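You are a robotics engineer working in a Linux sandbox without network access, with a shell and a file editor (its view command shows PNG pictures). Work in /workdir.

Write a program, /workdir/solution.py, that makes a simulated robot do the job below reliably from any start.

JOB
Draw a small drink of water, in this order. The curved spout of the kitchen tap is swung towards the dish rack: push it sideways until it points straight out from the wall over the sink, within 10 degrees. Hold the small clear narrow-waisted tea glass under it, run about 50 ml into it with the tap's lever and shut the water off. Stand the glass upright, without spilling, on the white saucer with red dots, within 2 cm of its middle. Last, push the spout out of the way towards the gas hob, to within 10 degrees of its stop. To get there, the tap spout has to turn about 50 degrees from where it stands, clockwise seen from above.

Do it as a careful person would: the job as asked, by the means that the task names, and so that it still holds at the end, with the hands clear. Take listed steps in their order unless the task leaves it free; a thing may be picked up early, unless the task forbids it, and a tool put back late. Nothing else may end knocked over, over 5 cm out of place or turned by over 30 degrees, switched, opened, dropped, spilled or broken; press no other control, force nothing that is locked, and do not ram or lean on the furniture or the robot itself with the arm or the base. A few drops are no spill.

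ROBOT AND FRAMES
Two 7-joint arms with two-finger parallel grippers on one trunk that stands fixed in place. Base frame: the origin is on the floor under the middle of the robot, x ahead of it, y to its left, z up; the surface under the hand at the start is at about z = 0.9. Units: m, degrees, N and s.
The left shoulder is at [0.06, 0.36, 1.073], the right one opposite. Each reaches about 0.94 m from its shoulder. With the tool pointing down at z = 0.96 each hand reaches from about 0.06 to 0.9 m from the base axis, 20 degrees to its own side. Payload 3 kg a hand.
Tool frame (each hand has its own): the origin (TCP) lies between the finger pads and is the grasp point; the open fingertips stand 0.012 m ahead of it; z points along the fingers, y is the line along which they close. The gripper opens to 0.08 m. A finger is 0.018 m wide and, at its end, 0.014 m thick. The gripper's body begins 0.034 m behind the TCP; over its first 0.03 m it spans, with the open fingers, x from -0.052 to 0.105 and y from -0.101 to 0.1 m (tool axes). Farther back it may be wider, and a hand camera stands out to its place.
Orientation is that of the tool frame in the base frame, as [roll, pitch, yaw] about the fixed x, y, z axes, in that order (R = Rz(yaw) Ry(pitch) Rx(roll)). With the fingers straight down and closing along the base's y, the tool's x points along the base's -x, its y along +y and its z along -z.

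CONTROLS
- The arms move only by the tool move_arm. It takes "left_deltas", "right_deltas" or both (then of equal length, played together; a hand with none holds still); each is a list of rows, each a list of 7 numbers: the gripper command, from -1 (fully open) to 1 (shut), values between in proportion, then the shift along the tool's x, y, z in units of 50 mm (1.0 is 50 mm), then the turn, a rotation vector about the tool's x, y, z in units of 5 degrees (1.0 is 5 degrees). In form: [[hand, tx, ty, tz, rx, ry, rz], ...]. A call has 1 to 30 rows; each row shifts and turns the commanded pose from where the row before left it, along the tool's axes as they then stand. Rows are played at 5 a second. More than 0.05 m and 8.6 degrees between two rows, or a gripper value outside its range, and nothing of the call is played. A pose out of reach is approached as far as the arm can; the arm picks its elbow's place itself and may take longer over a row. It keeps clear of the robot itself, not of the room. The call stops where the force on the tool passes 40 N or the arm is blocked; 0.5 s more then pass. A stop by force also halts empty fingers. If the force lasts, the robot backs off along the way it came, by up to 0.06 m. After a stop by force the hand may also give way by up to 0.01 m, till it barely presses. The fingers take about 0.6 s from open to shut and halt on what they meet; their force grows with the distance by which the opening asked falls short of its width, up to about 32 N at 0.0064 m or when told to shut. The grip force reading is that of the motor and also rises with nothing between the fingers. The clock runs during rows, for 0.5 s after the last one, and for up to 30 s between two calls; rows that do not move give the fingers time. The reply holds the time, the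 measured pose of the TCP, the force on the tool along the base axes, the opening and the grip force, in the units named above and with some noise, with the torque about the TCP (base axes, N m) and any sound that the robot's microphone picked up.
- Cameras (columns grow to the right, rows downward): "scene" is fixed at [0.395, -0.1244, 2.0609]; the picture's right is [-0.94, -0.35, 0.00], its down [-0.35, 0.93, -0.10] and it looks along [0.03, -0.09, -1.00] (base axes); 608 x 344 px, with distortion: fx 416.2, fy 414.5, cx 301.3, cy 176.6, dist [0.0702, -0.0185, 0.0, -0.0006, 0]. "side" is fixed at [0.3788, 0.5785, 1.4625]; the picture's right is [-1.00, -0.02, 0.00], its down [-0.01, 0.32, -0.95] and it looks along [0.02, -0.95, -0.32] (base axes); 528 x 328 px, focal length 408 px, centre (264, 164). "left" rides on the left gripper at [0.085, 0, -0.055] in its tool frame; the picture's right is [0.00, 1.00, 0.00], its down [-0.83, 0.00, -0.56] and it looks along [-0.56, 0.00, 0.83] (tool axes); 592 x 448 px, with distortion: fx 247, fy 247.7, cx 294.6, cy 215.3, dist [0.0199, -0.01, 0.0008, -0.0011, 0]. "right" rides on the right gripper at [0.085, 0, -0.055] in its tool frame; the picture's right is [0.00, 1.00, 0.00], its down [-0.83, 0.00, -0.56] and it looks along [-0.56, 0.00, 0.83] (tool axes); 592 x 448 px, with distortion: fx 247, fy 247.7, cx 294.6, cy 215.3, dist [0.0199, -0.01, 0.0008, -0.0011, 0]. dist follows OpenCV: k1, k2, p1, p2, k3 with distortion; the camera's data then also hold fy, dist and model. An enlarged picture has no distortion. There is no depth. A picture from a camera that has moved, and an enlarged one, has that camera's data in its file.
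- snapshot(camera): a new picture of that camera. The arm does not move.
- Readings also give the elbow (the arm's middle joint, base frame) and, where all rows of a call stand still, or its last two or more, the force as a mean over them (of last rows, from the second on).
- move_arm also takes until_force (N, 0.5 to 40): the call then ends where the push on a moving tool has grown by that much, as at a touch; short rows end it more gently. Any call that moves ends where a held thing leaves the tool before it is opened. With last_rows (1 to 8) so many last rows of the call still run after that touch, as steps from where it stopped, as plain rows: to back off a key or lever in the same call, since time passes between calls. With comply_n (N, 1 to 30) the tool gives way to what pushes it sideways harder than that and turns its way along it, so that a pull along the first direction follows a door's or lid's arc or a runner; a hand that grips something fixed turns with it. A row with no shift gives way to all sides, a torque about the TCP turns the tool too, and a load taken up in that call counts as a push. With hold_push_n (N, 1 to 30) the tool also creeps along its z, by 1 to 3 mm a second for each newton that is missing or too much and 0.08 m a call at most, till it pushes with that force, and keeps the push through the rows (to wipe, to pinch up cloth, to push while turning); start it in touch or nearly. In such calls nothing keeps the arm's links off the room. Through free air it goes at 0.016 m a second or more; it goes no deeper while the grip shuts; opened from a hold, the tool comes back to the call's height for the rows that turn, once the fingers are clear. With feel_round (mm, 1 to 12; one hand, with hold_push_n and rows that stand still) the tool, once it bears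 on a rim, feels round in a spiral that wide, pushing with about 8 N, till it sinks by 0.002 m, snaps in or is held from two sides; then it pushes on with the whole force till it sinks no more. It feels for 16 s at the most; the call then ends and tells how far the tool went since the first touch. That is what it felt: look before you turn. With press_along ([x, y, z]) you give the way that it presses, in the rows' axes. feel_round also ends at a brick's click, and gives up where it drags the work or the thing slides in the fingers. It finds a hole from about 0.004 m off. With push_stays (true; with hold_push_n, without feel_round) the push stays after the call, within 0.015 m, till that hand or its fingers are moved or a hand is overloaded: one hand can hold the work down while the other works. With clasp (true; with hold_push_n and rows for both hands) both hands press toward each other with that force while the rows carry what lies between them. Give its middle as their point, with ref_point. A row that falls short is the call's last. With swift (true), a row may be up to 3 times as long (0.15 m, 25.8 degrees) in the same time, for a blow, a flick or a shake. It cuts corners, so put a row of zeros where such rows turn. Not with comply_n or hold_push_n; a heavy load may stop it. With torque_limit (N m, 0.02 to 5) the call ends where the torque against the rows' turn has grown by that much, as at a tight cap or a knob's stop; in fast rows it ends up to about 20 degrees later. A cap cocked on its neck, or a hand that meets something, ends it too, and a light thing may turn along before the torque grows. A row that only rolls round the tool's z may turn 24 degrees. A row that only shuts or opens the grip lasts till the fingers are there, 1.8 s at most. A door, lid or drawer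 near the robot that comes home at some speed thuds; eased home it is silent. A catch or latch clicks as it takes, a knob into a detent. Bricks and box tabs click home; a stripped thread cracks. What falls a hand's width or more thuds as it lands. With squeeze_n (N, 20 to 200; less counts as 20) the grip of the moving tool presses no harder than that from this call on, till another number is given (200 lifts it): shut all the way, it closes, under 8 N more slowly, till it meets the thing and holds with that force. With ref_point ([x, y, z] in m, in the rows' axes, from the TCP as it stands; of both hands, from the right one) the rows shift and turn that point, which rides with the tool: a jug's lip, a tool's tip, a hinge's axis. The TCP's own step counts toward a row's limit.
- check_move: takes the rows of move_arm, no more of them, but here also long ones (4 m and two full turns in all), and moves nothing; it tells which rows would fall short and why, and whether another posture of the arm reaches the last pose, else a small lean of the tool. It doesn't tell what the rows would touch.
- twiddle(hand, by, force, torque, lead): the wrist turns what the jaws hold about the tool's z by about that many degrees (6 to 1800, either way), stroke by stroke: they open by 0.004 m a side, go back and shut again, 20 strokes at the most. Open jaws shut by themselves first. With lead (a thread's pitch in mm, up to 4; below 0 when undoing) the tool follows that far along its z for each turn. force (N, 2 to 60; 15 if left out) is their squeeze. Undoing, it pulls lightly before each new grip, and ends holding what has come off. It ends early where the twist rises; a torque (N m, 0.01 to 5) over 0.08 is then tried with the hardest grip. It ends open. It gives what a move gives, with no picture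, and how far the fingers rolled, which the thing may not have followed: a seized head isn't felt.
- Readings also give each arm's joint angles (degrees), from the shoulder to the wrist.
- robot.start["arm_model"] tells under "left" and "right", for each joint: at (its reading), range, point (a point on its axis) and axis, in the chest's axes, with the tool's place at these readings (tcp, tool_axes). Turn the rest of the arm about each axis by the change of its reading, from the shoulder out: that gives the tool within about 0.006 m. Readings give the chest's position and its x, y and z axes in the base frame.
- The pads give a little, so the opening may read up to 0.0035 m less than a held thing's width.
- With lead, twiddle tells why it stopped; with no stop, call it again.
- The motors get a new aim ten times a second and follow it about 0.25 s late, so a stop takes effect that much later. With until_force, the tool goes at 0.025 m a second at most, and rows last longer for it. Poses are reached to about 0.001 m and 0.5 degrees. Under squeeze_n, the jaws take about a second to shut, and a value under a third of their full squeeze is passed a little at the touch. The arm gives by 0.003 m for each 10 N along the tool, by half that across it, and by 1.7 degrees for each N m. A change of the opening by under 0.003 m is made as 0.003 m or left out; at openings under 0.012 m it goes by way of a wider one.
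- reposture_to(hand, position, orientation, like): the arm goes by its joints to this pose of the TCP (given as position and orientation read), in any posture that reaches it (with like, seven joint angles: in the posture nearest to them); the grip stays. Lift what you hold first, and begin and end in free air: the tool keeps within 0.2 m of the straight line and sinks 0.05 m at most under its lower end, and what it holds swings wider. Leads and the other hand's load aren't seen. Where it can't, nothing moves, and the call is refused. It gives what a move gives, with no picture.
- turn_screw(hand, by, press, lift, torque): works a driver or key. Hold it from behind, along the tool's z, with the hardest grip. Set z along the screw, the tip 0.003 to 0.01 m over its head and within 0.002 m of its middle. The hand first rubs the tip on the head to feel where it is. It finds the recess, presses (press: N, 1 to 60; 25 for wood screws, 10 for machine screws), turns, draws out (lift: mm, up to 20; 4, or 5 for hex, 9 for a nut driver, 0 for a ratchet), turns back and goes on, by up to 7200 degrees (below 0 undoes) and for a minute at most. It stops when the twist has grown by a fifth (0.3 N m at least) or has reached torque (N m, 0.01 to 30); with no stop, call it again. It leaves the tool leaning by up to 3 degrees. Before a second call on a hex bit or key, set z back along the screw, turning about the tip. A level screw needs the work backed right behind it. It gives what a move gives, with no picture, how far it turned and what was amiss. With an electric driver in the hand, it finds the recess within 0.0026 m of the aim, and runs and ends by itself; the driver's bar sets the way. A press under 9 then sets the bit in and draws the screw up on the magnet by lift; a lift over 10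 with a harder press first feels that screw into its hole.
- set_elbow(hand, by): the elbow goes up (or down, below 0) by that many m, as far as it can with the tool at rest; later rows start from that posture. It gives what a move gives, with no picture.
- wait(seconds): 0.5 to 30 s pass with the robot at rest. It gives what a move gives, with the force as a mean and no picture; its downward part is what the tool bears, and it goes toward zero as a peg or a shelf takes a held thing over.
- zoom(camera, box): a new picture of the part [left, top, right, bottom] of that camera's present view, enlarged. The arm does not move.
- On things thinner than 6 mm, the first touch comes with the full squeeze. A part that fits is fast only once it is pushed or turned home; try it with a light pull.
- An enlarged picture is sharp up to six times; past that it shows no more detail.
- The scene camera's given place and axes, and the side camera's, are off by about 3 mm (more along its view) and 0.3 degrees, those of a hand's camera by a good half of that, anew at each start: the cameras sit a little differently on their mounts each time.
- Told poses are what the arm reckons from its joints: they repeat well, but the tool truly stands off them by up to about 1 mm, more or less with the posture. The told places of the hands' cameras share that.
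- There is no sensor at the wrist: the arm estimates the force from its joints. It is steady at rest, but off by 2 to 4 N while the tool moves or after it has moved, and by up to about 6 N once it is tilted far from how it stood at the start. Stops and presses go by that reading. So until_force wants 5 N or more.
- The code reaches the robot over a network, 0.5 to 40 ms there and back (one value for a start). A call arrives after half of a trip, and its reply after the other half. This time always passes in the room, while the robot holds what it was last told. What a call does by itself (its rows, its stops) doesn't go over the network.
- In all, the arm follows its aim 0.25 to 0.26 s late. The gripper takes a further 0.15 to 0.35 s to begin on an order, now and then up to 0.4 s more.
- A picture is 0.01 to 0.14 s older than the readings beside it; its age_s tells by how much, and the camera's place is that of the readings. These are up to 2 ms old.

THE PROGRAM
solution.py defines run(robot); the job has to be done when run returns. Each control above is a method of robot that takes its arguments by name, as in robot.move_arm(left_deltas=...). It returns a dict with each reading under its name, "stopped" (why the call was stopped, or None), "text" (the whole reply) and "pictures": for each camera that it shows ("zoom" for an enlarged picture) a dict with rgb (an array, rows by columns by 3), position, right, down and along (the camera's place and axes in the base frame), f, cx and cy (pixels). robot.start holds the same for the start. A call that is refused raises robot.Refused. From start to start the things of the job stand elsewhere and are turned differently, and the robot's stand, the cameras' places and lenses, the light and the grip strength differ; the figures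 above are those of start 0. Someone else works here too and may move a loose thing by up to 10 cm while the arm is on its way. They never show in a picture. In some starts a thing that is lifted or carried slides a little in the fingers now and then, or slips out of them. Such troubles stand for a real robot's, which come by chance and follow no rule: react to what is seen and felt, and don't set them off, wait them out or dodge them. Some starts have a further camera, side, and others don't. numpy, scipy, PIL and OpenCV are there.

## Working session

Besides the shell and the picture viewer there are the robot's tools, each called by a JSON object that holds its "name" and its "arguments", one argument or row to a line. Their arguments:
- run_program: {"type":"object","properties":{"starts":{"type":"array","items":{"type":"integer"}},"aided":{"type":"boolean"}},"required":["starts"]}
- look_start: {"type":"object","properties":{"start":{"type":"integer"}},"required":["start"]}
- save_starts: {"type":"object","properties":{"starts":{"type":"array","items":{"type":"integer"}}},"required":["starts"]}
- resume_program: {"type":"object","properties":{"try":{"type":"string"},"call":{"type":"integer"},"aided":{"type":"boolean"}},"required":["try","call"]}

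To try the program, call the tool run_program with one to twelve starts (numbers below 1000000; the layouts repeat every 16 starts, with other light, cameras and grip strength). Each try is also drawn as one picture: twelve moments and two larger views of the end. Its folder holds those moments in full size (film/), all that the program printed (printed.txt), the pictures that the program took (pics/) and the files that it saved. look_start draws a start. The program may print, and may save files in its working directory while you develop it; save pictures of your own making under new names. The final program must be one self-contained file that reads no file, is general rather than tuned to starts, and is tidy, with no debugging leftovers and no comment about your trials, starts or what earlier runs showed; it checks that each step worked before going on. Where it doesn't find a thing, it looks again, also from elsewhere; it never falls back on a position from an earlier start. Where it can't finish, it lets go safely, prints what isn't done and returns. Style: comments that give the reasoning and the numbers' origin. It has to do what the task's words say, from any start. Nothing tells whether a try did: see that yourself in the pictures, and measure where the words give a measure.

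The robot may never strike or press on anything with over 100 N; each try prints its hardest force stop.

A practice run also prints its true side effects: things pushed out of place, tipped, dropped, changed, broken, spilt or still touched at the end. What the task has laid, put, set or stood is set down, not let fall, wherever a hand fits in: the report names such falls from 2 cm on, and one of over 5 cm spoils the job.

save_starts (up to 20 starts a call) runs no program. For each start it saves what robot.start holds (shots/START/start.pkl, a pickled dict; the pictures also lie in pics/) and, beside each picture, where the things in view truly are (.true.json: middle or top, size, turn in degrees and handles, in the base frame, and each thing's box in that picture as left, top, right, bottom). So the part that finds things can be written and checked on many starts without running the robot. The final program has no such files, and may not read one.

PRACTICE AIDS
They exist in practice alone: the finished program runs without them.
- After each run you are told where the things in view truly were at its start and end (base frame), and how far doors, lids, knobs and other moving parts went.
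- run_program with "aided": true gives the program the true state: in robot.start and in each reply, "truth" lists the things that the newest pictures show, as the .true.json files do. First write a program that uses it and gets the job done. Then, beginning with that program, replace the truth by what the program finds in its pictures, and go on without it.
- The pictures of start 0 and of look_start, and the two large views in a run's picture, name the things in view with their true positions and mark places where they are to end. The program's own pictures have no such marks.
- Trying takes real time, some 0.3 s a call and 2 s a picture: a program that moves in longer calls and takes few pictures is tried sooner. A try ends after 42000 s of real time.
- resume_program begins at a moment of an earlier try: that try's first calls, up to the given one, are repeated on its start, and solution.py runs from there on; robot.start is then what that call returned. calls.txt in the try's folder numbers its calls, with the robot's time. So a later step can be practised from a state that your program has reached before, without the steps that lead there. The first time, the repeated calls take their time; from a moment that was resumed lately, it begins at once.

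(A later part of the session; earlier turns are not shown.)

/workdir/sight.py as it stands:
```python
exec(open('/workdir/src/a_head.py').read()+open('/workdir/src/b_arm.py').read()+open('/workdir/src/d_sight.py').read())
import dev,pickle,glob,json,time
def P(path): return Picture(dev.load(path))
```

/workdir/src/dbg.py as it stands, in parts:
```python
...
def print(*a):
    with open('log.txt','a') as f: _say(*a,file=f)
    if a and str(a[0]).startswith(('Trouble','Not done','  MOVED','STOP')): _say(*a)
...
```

View /workdir/runs/039_start129/film.png

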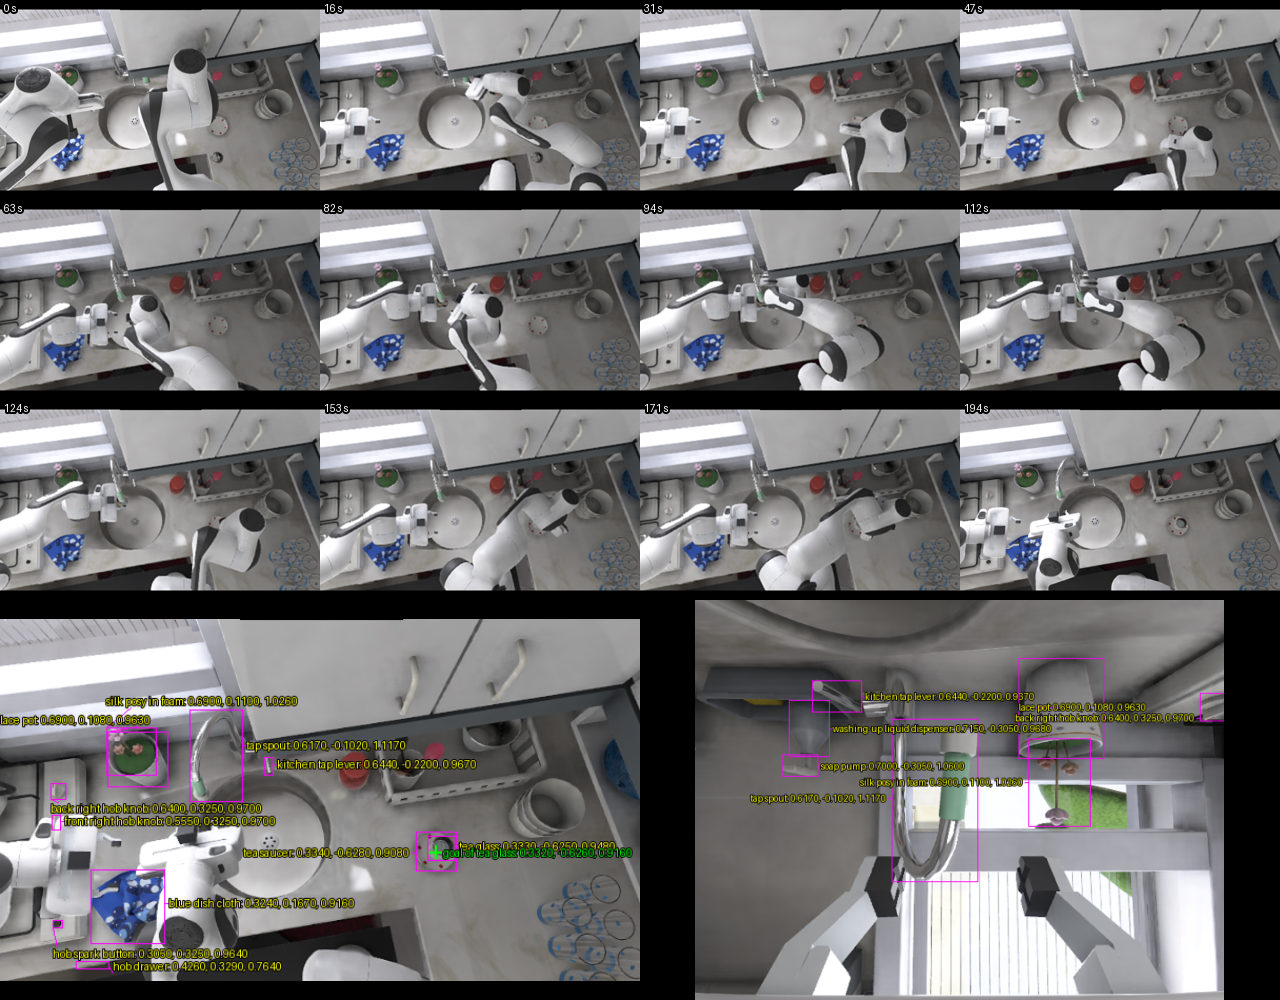

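View /workdir/v/m.png

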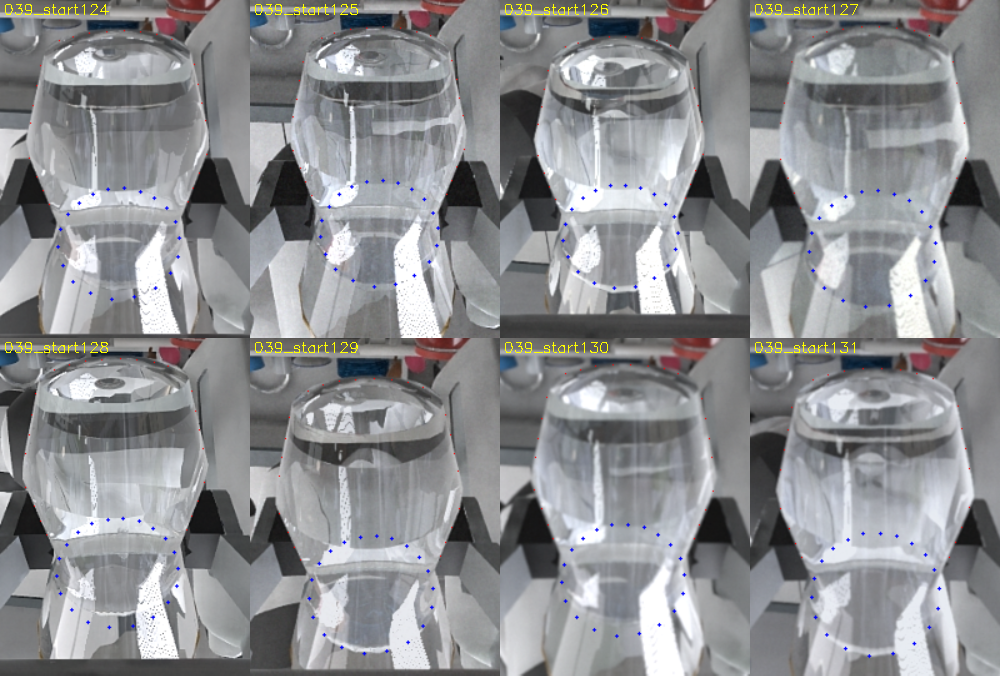

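{"name": "run_program", "arguments": {
  "starts": [132,133,134,135,136,137,138,139]
}}

```text
start 132: the program ran to its end; ended at 187 s after 140 calls; force stops 0; side effects: none; picture: runs/040_start132/film.png
truly, at the start (base frame, m): tap spout middle [0.638, -0.223, 1.117], turned to 50.0 degrees (shut -35.0, open 50.0); tea glass middle [0.335, -0.478, 0.943], turned -122.0 degrees; tea saucer middle [0.321, -0.604, 0.908], turned 171.0 degrees; serving spoon middle [0.53, -0.571, 1.005], turned 119.0 degrees; serving spoon middle [0.574, -0.574, 1.009], turned 34.0 degrees; glass wall cupboard door middle [0.478, -0.371, 1.754], turned to 0.0 degrees (shut 0.0, open 92.0); serving spoon middle [0.552, -0.606, 1.003], turned -82.0 degrees
truly, at the end (base frame, m): tap spout middle [0.618, -0.1, 1.117], turned to -31.4 degrees (shut -35.0, open 50.0); tea glass middle [0.324, -0.605, 0.948], turned -92.0 degrees; tea saucer middle [0.321, -0.604, 0.908], turned 172.0 degrees; blue dish cloth middle [0.324, 0.167, 0.916], its own corners [[0.237, 0.197, 0.901], [0.285, 0.097, 0.902], [0.404, 0.079, 0.901], [0.364, 0.279, 0.924]], 51% lying open; front left hob knob middle [0.385, 0.325, 0.97], turned to 0.0 degrees (shut 0.0, open 160.0); back left hob knob middle [0.47, 0.325, 0.97], turned to 0.0 degrees (shut 0.0, open 160.0); front right hob knob middle [0.555, 0.325, 0.97], turned to 0.0 degrees (shut 0.0, open 160.0); silk posy in foam middle [0.69, 0.11, 1.026], turned -90.0 degrees; lace pot middle [0.69, 0.108, 0.963], turned -90.0 degrees; back right hob knob middle [0.64, 0.325, 0.97], turned to 0.0 degrees (shut 0.0, open 160.0); kitchen tap lever middle [0.644, -0.22, 0.967], turned to -0.0 degrees (shut 0.0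, open 48.0); steel soup pot lid middle [0.405, 0.505, 1.089], turned -90.0 degrees; steel soup pot middle [0.405, 0.505, 1.027], turned -90.0 degrees; soap pump middle [0.7, -0.305, 1.06], slid to -0.0 (shut 0.0, open 0.014); hob drawer middle [0.426, 0.329, 0.764], slid to 0.0 (shut 0.0, open 0.379)
truly, parts that move: tap spout turns from -35 (shut) to 50 (open) degrees: 50 at the start, -31.4 to 50 on the way, -31.4 at the end; glass wall cupboard door turns from 0 (shut) to 92 (open) degrees: 0 at the start, 0 to 0 on the way, 0 at the end; front left hob knob turns from 0 (shut) to 160 (open) degrees: 0 at the start, 0 to 0 on the way, 0 at the end; hob spark button slides from 0 (shut) to 3 (open) mm: -0 at the start, -0 to -0 on the way, -0 at the end; back left hob knob turns from 0 (shut) to 160 (open) degrees: 0 at the start, 0 to 0 on the way, 0 at the end; front right hob knob turns from 0 (shut) to 160 (open) degrees: 0 at the start, 0 to 0 on the way, 0 at the end; back right hob knob turns from 0 (shut) to 160 (open) degrees: 0 at the start, 0 to 0 on the way, 0 at the end; kitchen tap lever turns from 0 (shut) to 48 (open) degrees: -0 at the start, -0 to 4.1 on the way, -0 at the end

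start 133: the program ran to its end; ended at 191 s after 144 calls; force stops 0; side effects: none; picture: runs/040_start133/film.png
truly, at the start (base frame, m): tap spout middle [0.688, -0.173, 1.117], turned to 50.0 degrees (shut -35.0, open 50.0); tea glass middle [0.413, -0.634, 0.943], turned 53.0 degrees; tea saucer middle [0.303, -0.569, 0.908], turned -92.0 degrees; glass wall cupboard door middle [0.528, -0.321, 1.754], turned to 0.0 degrees (shut 0.0, open 92.0); kitchen tap lever middle [0.694, -0.17, 0.967], turned to -0.0 degrees (shut 0.0, open 48.0); silk posy in foam middle [0.74, 0.16, 1.026], turned -90.0 degrees; soap pump middle [0.75, -0.255, 1.06], slid to -0.0 (shut 0.0, open 0.014)
truly, at the end (base frame, m): tap spout middle [0.67, -0.048, 1.117], turned to -33.1 degrees (shut -35.0, open 50.0); tea glass middle [0.303, -0.568, 0.948], turned 142.0 degrees; tea saucer middle [0.303, -0.569, 0.908], turned -92.0 degrees; blue dish cloth middle [0.374, 0.217, 0.916], its own corners [[0.287, 0.247, 0.901], [0.335, 0.147, 0.902], [0.454, 0.129, 0.901], [0.414, 0.329, 0.924]], 51% lying open; front right hob knob middle [0.605, 0.375, 0.97], turned to 0.0 degrees (shut 0.0, open 160.0); kitchen tap lever middle [0.694, -0.17, 0.967], turned to -0.0 degrees (shut 0.0, open 48.0); steel soup pot lid middle [0.455, 0.555, 1.089], turned -90.0 degrees; silk posy in foam middle [0.74, 0.16, 1.026], turned -90.0 degrees; steel soup pot middle [0.455, 0.555, 1.027], turned -90.0 degrees; lace pot middle [0.74, 0.158, 0.963], turned -90.0 degrees; back right hob knob middle [0.69, 0.375, 0.97], turned to 0.0 degrees (shut 0.0, open 160.0); soap pump middle [0.75, -0.255, 1.06], slid to -0.0 (shut 0.0, open 0.014); hob drawer middle [0.476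, 0.379, 0.764], slid to 0.0 (shut 0.0, open 0.379)
truly, parts that move: tap spout turns from -35 (shut) to 50 (open) degrees: 50 at the start, -33.1 to 50 on the way, -33.1 at the end; glass wall cupboard door turns from 0 (shut) to 92 (open) degrees: 0 at the start, 0 to 0 on the way, 0 at the end; kitchen tap lever turns from 0 (shut) to 48 (open) degrees: -0 at the start, -0 to 4.2 on the way, -0 at the end; soap pump slides from 0 (shut) to 14 (open) mm: -0 at the start, -0 to -0 on the way, -0 at the end; front left hob knob turns from 0 (shut) to 160 (open) degrees: 0 at the start, 0 to 0 on the way, 0 at the end; back left hob knob turns from 0 (shut) to 160 (open) degrees: 0 at the start, 0 to 0 on the way, 0 at the end; hob spark button slides from 0 (shut) to 3 (open) mm: -0 at the start, -0 to -0 on the way, -0 at the end; front right hob knob turns from 0 (shut) to 160 (open) degrees: 0 at the start, 0 to 0 on the way, 0 at the end

start 134: the program ran to its end; ended at 188 s after 149 calls; force stops 0; side effects: none; picture: runs/040_start134/film.png
truly, at the start (base frame, m): tap spout middle [0.688, -0.173, 1.117], turned to 50.0 degrees (shut -35.0, open 50.0); tea glass middle [0.291, -0.608, 0.943], turned 163.0 degrees; tea saucer middle [0.469, -0.362, 0.908], turned -15.0 degrees; glass wall cupboard door middle [0.528, -0.321, 1.754], turned to 0.0 degrees (shut 0.0, open 92.0); corner wall cupboard door middle [0.528, -0.612, 1.754], turned to 0.0 degrees (shut 0.0, open 92.0); serving spoon middle [0.58, -0.521, 1.005], turned 119.0 degrees
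truly, at the end (base frame, m): tap spout middle [0.67, -0.048, 1.117], turned to -33.0 degrees (shut -35.0, open 50.0); tea glass middle [0.467, -0.36, 0.948], turned 73.0 degrees; tea saucer middle [0.469, -0.362, 0.908], turned -15.0 degrees; blue dish cloth middle [0.374, 0.217, 0.916], its own corners [[0.287, 0.247, 0.901], [0.335, 0.147, 0.902], [0.454, 0.129, 0.901], [0.414, 0.329, 0.924]], 51% lying open; back left hob knob middle [0.52, 0.375, 0.97], turned to 0.0 degrees (shut 0.0, open 160.0); front right hob knob middle [0.605, 0.375, 0.97], turned to 0.0 degrees (shut 0.0, open 160.0); kitchen tap lever middle [0.694, -0.17, 0.967], turned to -0.0 degrees (shut 0.0, open 48.0); steel soup pot lid middle [0.455, 0.555, 1.089], turned -90.0 degrees; silk posy in foam middle [0.74, 0.16, 1.026], turned -90.0 degrees; steel soup pot middle [0.455, 0.555, 1.027], turned -90.0 degrees; lace pot middle [0.74, 0.158, 0.963], turned -90.0 degrees; back right hob knob middle [0.69, 0.375, 0.97], turned to 0.0 degrees (shut 0.0, open 160.0); soap pump middle [0.75, -0.255, 1.06], slid to -0.0 (shut 0.0, open 0.014)
truly, parts that move: tap spout turns from -35 (shut) to 50 (open) degrees: 50 at the start, -33 to 50 on the way, -33 at the end; glass wall cupboard door turns from 0 (shut) to 92 (open) degrees: 0 at the start, 0 to 0 on the way, 0 at the end; corner wall cupboard door turns from 0 (shut) to 92 (open) degrees: 0 at the start, 0 to 0 on the way, 0 at the end; hob spark button slides from 0 (shut) to 3 (open) mm: -0 at the start, -0 to -0 on the way, -0 at the end; front left hob knob turns from 0 (shut) to 160 (open) degrees: 0 at the start, 0 to 0 on the way, 0 at the end; back left hob knob turns from 0 (shut) to 160 (open) degrees: 0 at the start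, 0 to 0 on the way, 0 at the end; front right hob knob turns from 0 (shut) to 160 (open) degrees: 0 at the start, 0 to 0 on the way, 0 at the end; back right hob knob turns from 0 (shut) to 160 (open) degrees: 0 at the start, 0 to 0 on the way, 0 at the end

start 135: the program ran to its end; ended at 189 s after 146 calls; force stops 0; side effects: none; picture: runs/040_start135/film.png
truly, at the start (base frame, m): tap spout middle [0.688, -0.224, 1.117], turned to 50.0 degrees (shut -35.0, open 50.0); tea glass middle [0.32, -0.552, 0.943], turned -65.0 degrees; tea saucer middle [0.356, -0.366, 0.908], turned -2.0 degrees; glass wall cupboard door middle [0.528, -0.371, 1.754], turned to 0.0 degrees (shut 0.0, open 92.0)
truly, at the end (base frame, m): tap spout middle [0.668, -0.1, 1.117], turned to -31.2 degrees (shut -35.0, open 50.0); tea glass middle [0.359, -0.367, 0.948], turned -5.0 degrees; tea saucer middle [0.356, -0.366, 0.908], turned -2.0 degrees; blue dish cloth middle [0.374, 0.167, 0.916], its own corners [[0.287, 0.197, 0.901], [0.335, 0.097, 0.902], [0.454, 0.079, 0.901], [0.414, 0.279, 0.924]], 51% lying open; silk posy in foam middle [0.74, 0.11, 1.026], turned -90.0 degrees; lace pot middle [0.74, 0.108, 0.963], turned -90.0 degrees; back right hob knob middle [0.69, 0.325, 0.97], turned to 0.0 degrees (shut 0.0, open 160.0); kitchen tap lever middle [0.694, -0.221, 0.967], turned to -0.0 degrees (shut 0.0, open 48.0); soap pump middle [0.75, -0.305, 1.06], slid to -0.0 (shut 0.0, open 0.014)
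truly, parts that move: tap spout turns from -35 (shut) to 50 (open) degrees: 50 at the start, -31.2 to 50 on the way, -31.2 at the end; glass wall cupboard door turns from 0 (shut) to 92 (open) degrees: 0 at the start, 0 to 0 on the way, 0 at the end; front left hob knob turns from 0 (shut) to 160 (open) degrees: 0 at the start, 0 to 0 on the way, 0 at the end; hob spark button slides from 0 (shut) to 3 (open) mm: -0 at the start, -0 to -0 on the way, -0 at the end; back left hob knob turns from 0 (shut) to 160 (open) degrees: 0 at the start, 0 to 0 on the way, 0 at the end; front right hob knob turns from 0 (shut) to 160 (open) degrees: 0 at the start, 0 to 0 on the way, 0 at the end; back right hob knob turns from 0 (shut) to 160 (open) degrees: 0 at the start, 0 to 0 on the way, 0 at the end; hob drawer slides from 0 (shut) to 379 (open) mm: 0 at the start, 0 to 0 on the way, 0 at the end

start 136: the program ran to its end; ended at 187 s after 144 calls; force stops 0; side effects: none; picture: runs/040_start136/film.png
truly, at the start (base frame, m): tap spout middle [0.688, -0.273, 1.117], turned to 50.0 degrees (shut -35.0, open 50.0); tea glass middle [0.329, -0.559, 0.943], turned -7.0 degrees; tea saucer middle [0.37, -0.413, 0.908], turned 91.0 degrees; glass wall cupboard door middle [0.528, -0.421, 1.754], turned to 0.0 degrees (shut 0.0, open 92.0)
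truly, at the end (base frame, m): tap spout middle [0.668, -0.15, 1.117], turned to -31.6 degrees (shut -35.0, open 50.0); tea glass middle [0.372, -0.415, 0.948], turned 57.0 degrees; tea saucer middle [0.37, -0.413, 0.908], turned 91.0 degrees; blue dish cloth middle [0.374, 0.117, 0.916], its own corners [[0.287, 0.147, 0.901], [0.335, 0.047, 0.902], [0.454, 0.029, 0.901], [0.414, 0.229, 0.924]], 51% lying open; silk posy in foam middle [0.74, 0.06, 1.026], turned -90.0 degrees; lace pot middle [0.74, 0.058, 0.963], turned -90.0 degrees; back right hob knob middle [0.69, 0.275, 0.97], turned to 0.0 degrees (shut 0.0, open 160.0); kitchen tap lever middle [0.694, -0.27, 0.967], turned to -0.0 degrees (shut 0.0, open 48.0); soap pump middle [0.75, -0.355, 1.06], slid to -0.0 (shut 0.0, open 0.014)
truly, parts that move: tap spout turns from -35 (shut) to 50 (open) degrees: 50 at the start, -31.6 to 50 on the way, -31.6 at the end; glass wall cupboard door turns from 0 (shut) to 92 (open) degrees: 0 at the start, 0 to 0 on the way, 0 at the end; front left hob knob turns from 0 (shut) to 160 (open) degrees: 0 at the start, 0 to 0 on the way, 0 at the end; hob spark button slides from 0 (shut) to 3 (open) mm: -0 at the start, -0 to -0 on the way, -0 at the end; back left hob knob turns from 0 (shut) to 160 (open) degrees: 0 at the start, 0 to 0 on the way, 0 at the end; front right hob knob turns from 0 (shut) to 160 (open) degrees: 0 at the start, 0 to 0 on the way, 0 at the end; back right hob knob turns from 0 (shut) to 160 (open) degrees: 0 at the start, 0 to 0 on the way, 0 at the end; hob drawer slides from 0 (shut) to 379 (open) mm: 0 at the start, 0 to 0 on the way, 0 at the end

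start 137: the program ran to its end; ended at 192 s after 139 calls; force stops 0; side effects: none; picture: runs/040_start137/film.png
truly, at the start (base frame, m): tap spout middle [0.638, -0.274, 1.117], turned to 50.0 degrees (shut -35.0, open 50.0); tea glass middle [0.475, -0.467, 0.943], turned 73.0 degrees; tea saucer middle [0.332, -0.635, 0.908], turned 101.0 degrees; glass wall cupboard door middle [0.478, -0.421, 1.754], turned to 0.0 degrees (shut 0.0, open 92.0)
truly, at the end (base frame, m): tap spout middle [0.618, -0.15, 1.117], turned to -31.8 degrees (shut -35.0, open 50.0); tea glass middle [0.333, -0.638, 0.948], turned 163.0 degrees; tea saucer middle [0.332, -0.635, 0.908], turned 101.0 degrees; blue dish cloth middle [0.324, 0.117, 0.916], its own corners [[0.237, 0.147, 0.901], [0.285, 0.047, 0.902], [0.404, 0.029, 0.901], [0.364, 0.229, 0.924]], 51% lying open; back left hob knob middle [0.47, 0.275, 0.97], turned to 0.0 degrees (shut 0.0, open 160.0); front right hob knob middle [0.555, 0.275, 0.97], turned to 0.0 degrees (shut 0.0, open 160.0); silk posy in foam middle [0.69, 0.06, 1.026], turned -90.0 degrees; lace pot middle [0.69, 0.058, 0.963], turned -90.0 degrees; back right hob knob middle [0.64, 0.275, 0.97], turned to 0.0 degrees (shut 0.0, open 160.0); kitchen tap lever middle [0.644, -0.271, 0.967], turned to -0.0 degrees (shut 0.0, open 48.0); soap pump middle [0.7, -0.355, 1.06], slid to -0.0 (shut 0.0, open 0.014)
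truly, parts that move: tap spout turns from -35 (shut) to 50 (open) degrees: 50 at the start, -31.8 to 50 on the way, -31.8 at the end; glass wall cupboard door turns from 0 (shut) to 92 (open) degrees: 0 at the start, 0 to 0 on the way, 0 at the end; front left hob knob turns from 0 (shut) to 160 (open) degrees: 0 at the start, 0 to 0 on the way, 0 at the end; hob spark button slides from 0 (shut) to 3 (open) mm: -0 at the start, -0 to -0 on the way, -0 at the end; back left hob knob turns from 0 (shut) to 160 (open) degrees: 0 at the start, 0 to 0 on the way, 0 at the end; front right hob knob turns from 0 (shut) to 160 (open) degrees: 0 at the start, 0 to 0 on the way, 0 at the end; back right hob knob turns from 0 (shut) to 160 (open) degrees: 0 at the start, 0 to 0 on the way, 0 at the end; soap pump slides from 0 (shut) to 14 (open) mm: -0 at the start, -0 to -0 on the way, -0 at the end

start 138: the program ran to its end; ended at 193 s after 157 calls; force stops 0; side effects: none; picture: runs/040_start138/film.png
truly, at the start (base frame, m): tap spout middle [0.688, -0.224, 1.117], turned to 50.0 degrees (shut -35.0, open 50.0); tea glass middle [0.365, -0.659, 0.943], turned -133.0 degrees; tea saucer middle [0.49, -0.473, 0.908], turned -90.0 degrees; serving spoon middle [0.58, -0.571, 1.005], turned 119.0 degrees; glass wall cupboard door middle [0.528, -0.371, 1.754], turned to 0.0 degrees (shut 0.0, open 92.0)
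truly, at the end (base frame, m): tap spout middle [0.667, -0.101, 1.117], turned to -30.5 degrees (shut -35.0, open 50.0); tea glass middle [0.486, -0.472, 0.948], turned -164.0 degrees; tea saucer middle [0.49, -0.473, 0.908], turned -90.0 degrees; blue dish cloth middle [0.374, 0.167, 0.916], its own corners [[0.287, 0.197, 0.901], [0.335, 0.097, 0.902], [0.454, 0.079, 0.901], [0.414, 0.279, 0.924]], 51% lying open; back left hob knob middle [0.52, 0.325, 0.97], turned to 0.0 degrees (shut 0.0, open 160.0); front right hob knob middle [0.605, 0.325, 0.97], turned to 0.0 degrees (shut 0.0, open 160.0); silk posy in foam middle [0.74, 0.11, 1.026], turned -90.0 degrees; lace pot middle [0.74, 0.108, 0.963], turned -90.0 degrees; back right hob knob middle [0.69, 0.325, 0.97], turned to 0.0 degrees (shut 0.0, open 160.0); kitchen tap lever middle [0.694, -0.221, 0.967], turned to -0.0 degrees (shut 0.0, open 48.0); soap pump middle [0.75, -0.305, 1.06], slid to -0.0 (shut 0.0, open 0.014)
truly, parts that move: tap spout turns from -35 (shut) to 50 (open) degrees: 50 at the start, -30.5 to 50 on the way, -30.5 at the end; glass wall cupboard door turns from 0 (shut) to 92 (open) degrees: 0 at the start, 0 to 0 on the way, 0 at the end; hob spark button slides from 0 (shut) to 3 (open) mm: -0 at the start, -0 to -0 on the way, -0 at the end; front left hob knob turns from 0 (shut) to 160 (open) degrees: 0 at the start, 0 to 0 on the way, 0 at the end; back left hob knob turns from 0 (shut) to 160 (open) degrees: 0 at the start, 0 to 0 on the way, 0 at the end; front right hob knob turns from 0 (shut) to 160 (open) degrees: 0 at the start, 0 to 0 on the way, 0 at the end; back right hob knob turns from 0 (shut) to 160 (open) degrees: 0 at the start, 0 to 0 on the way, 0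 at the end; hob drawer slides from 0 (shut) to 379 (open) mm: 0 at the start, 0 to 0 on the way, 0 at the end

start 139: the program ran to its end; ended at 193 s after 146 calls; force stops 0; side effects: none; picture: runs/040_start139/film.png
truly, at the start (base frame, m): tap spout middle [0.638, -0.223, 1.117], turned to 50.0 degrees (shut -35.0, open 50.0); tea glass middle [0.29, -0.704, 0.943], turned 71.0 degrees; tea saucer middle [0.376, -0.46, 0.908], turned -67.0 degrees; glass wall cupboard door middle [0.478, -0.371, 1.754], turned to 0.0 degrees (shut 0.0, open 92.0); corner wall cupboard door middle [0.478, -0.662, 1.754], turned to 0.0 degrees (shut 0.0, open 92.0)
truly, at the end (base frame, m): tap spout middle [0.618, -0.1, 1.117], turned to -31.7 degrees (shut -35.0, open 50.0); tea glass middle [0.375, -0.458, 0.948], turned -140.0 degrees; tea saucer middle [0.376, -0.46, 0.908], turned -67.0 degrees; blue dish cloth middle [0.324, 0.167, 0.916], its own corners [[0.237, 0.197, 0.901], [0.285, 0.097, 0.902], [0.404, 0.079, 0.901], [0.364, 0.279, 0.924]], 51% lying open; front left hob knob middle [0.385, 0.325, 0.97], turned to 0.0 degrees (shut 0.0, open 160.0); hob spark button middle [0.305, 0.325, 0.964], slid to -0.0 (shut 0.0, open 0.003); back left hob knob middle [0.47, 0.325, 0.97], turned to 0.0 degrees (shut 0.0, open 160.0); front right hob knob middle [0.555, 0.325, 0.97], turned to 0.0 degrees (shut 0.0, open 160.0); silk posy in foam middle [0.69, 0.11, 1.026], turned -90.0 degrees; lace pot middle [0.69, 0.108, 0.963], turned -90.0 degrees; back right hob knob middle [0.64, 0.325, 0.97], turned to 0.0 degrees (shut 0.0, open 160.0); kitchen tap lever middle [0.644, -0.22, 0.967], turned to -0.0 degrees (shut 0.0, open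 48.0); steel soup pot lid middle [0.405, 0.505, 1.089], turned -90.0 degrees; steel soup pot middle [0.405, 0.505, 1.027], turned -90.0 degrees; soap pump middle [0.7, -0.305, 1.06], slid to -0.0 (shut 0.0, open 0.014); hob drawer middle [0.426, 0.329, 0.764], slid to 0.0 (shut 0.0, open 0.379)
truly, parts that move: tap spout turns from -35 (shut) to 50 (open) degrees: 50 at the start, -31.7 to 50 on the way, -31.7 at the end; glass wall cupboard door turns from 0 (shut) to 92 (open) degrees: 0 at the start, 0 to 0 on the way, 0 at the end; corner wall cupboard door turns from 0 (shut) to 92 (open) degrees: 0 at the start, 0 to 0 on the way, 0 at the end; hob spark button slides from 0 (shut) to 3 (open) mm: -0 at the start, -0 to -0 on the way, -0 at the end; front left hob knob turns from 0 (shut) to 160 (open) degrees: 0 at the start, 0 to 0 on the way, 0 at the end; back left hob knob turns from 0 (shut) to 160 (open) degrees: 0 at the start, 0 to 0 on the way, 0 at the end; front right hob knob turns from 0 (shut) to 160 (open) degrees: 0 at the start, 0 to 0 on the way, 0 at the end; back right hob knob turns from 0 (shut) to 160 (open) degrees: 0 at the start, 0 to 0 on the way, 0 at the end
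```

```bash
cd /workdir && for d in runs/040_*; do echo "$d: $(wc -c < $d/printed.txt) $(cat $d/printed.txt | head -3)"; done; python3 t65.py 'runs/040*'; grep -il -E "stopped|thud|slip" runs/039_*/calls.txt runs/040_*/calls.txt; head -5 runs/040_start138/calls.txt | cut -c1-200
```

```text
runs/040_start132: 0 
runs/040_start133: 0 
runs/040_start134: 0 
runs/040_start135: 0 
runs/040_start136: 0 
runs/040_start137: 0 
runs/040_start138: 0 
runs/040_start139: 0 
040_start132 ml by change 47 by edge 47 spout -0.8 
040_start133 ml by change 48 by edge 50 spout -1.5 
040_start134 ml by change 50 by edge 50 spout -1.5 
040_start135 ml by change None by edge 50 spout -0.5 
040_start136 ml by change 51 by edge 51 spout -1.6 
040_start137 ml by change 48 by edge 48 spout 0.1 
040_start138 ml by change 50 by edge 49 spout 0.5 
040_start139 ml by change 48 by edge 48 spout -0.5 
1 1.8 s move_arm
2 3.5 s reposture_to
3 5.2 s reposture_to
4 6.8 s reposture_to
5 8.4 s reposture_to
```

View /workdir/v/m.png

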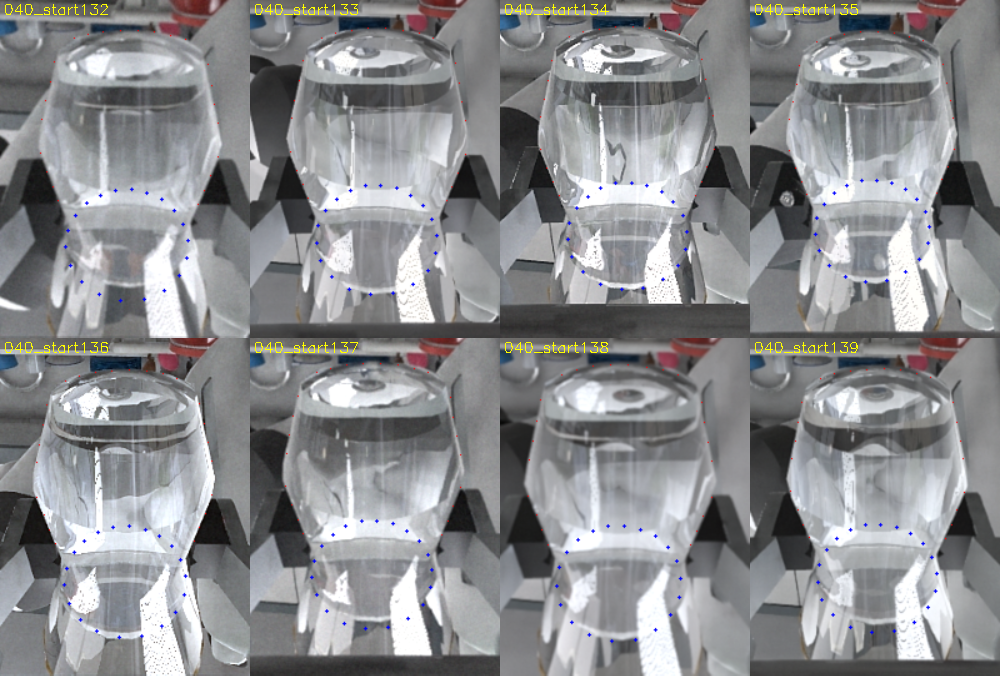

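View /workdir/runs/040_start138/film.png

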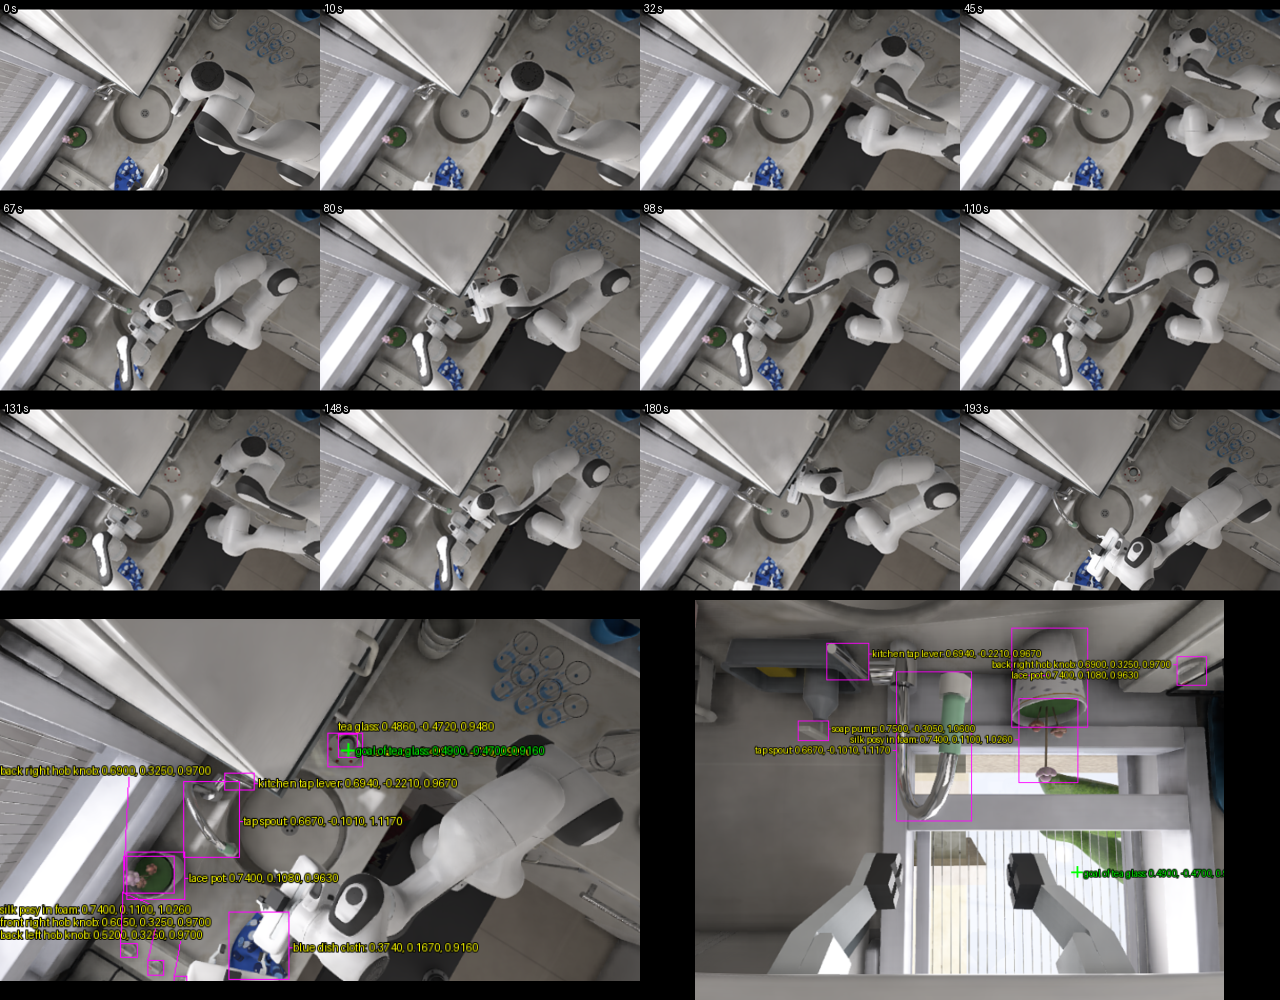

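```bash
cd /workdir && python3 - <<'E'
import glob,cv2,numpy as np
L=sorted(glob.glob('runs/040_start135/pics/*_left.png'))
print(len(L))
sel=[L[i] for i in np.linspace(3,len(L)-4,5).astype(int)]+L[-3:]
T=[]
for f in sel:
    im=cv2.imread(f)[130:430,150:440].copy(); cv2.putText(im,f[-12:-9],(3,14),0,0.5,(0,255,255)); T.append(im)
cv2.imwrite('v/d135.png',np.vstack([np.hstack(T[:4]),np.hstack(T[4:])]))
E
```

```text
16
```

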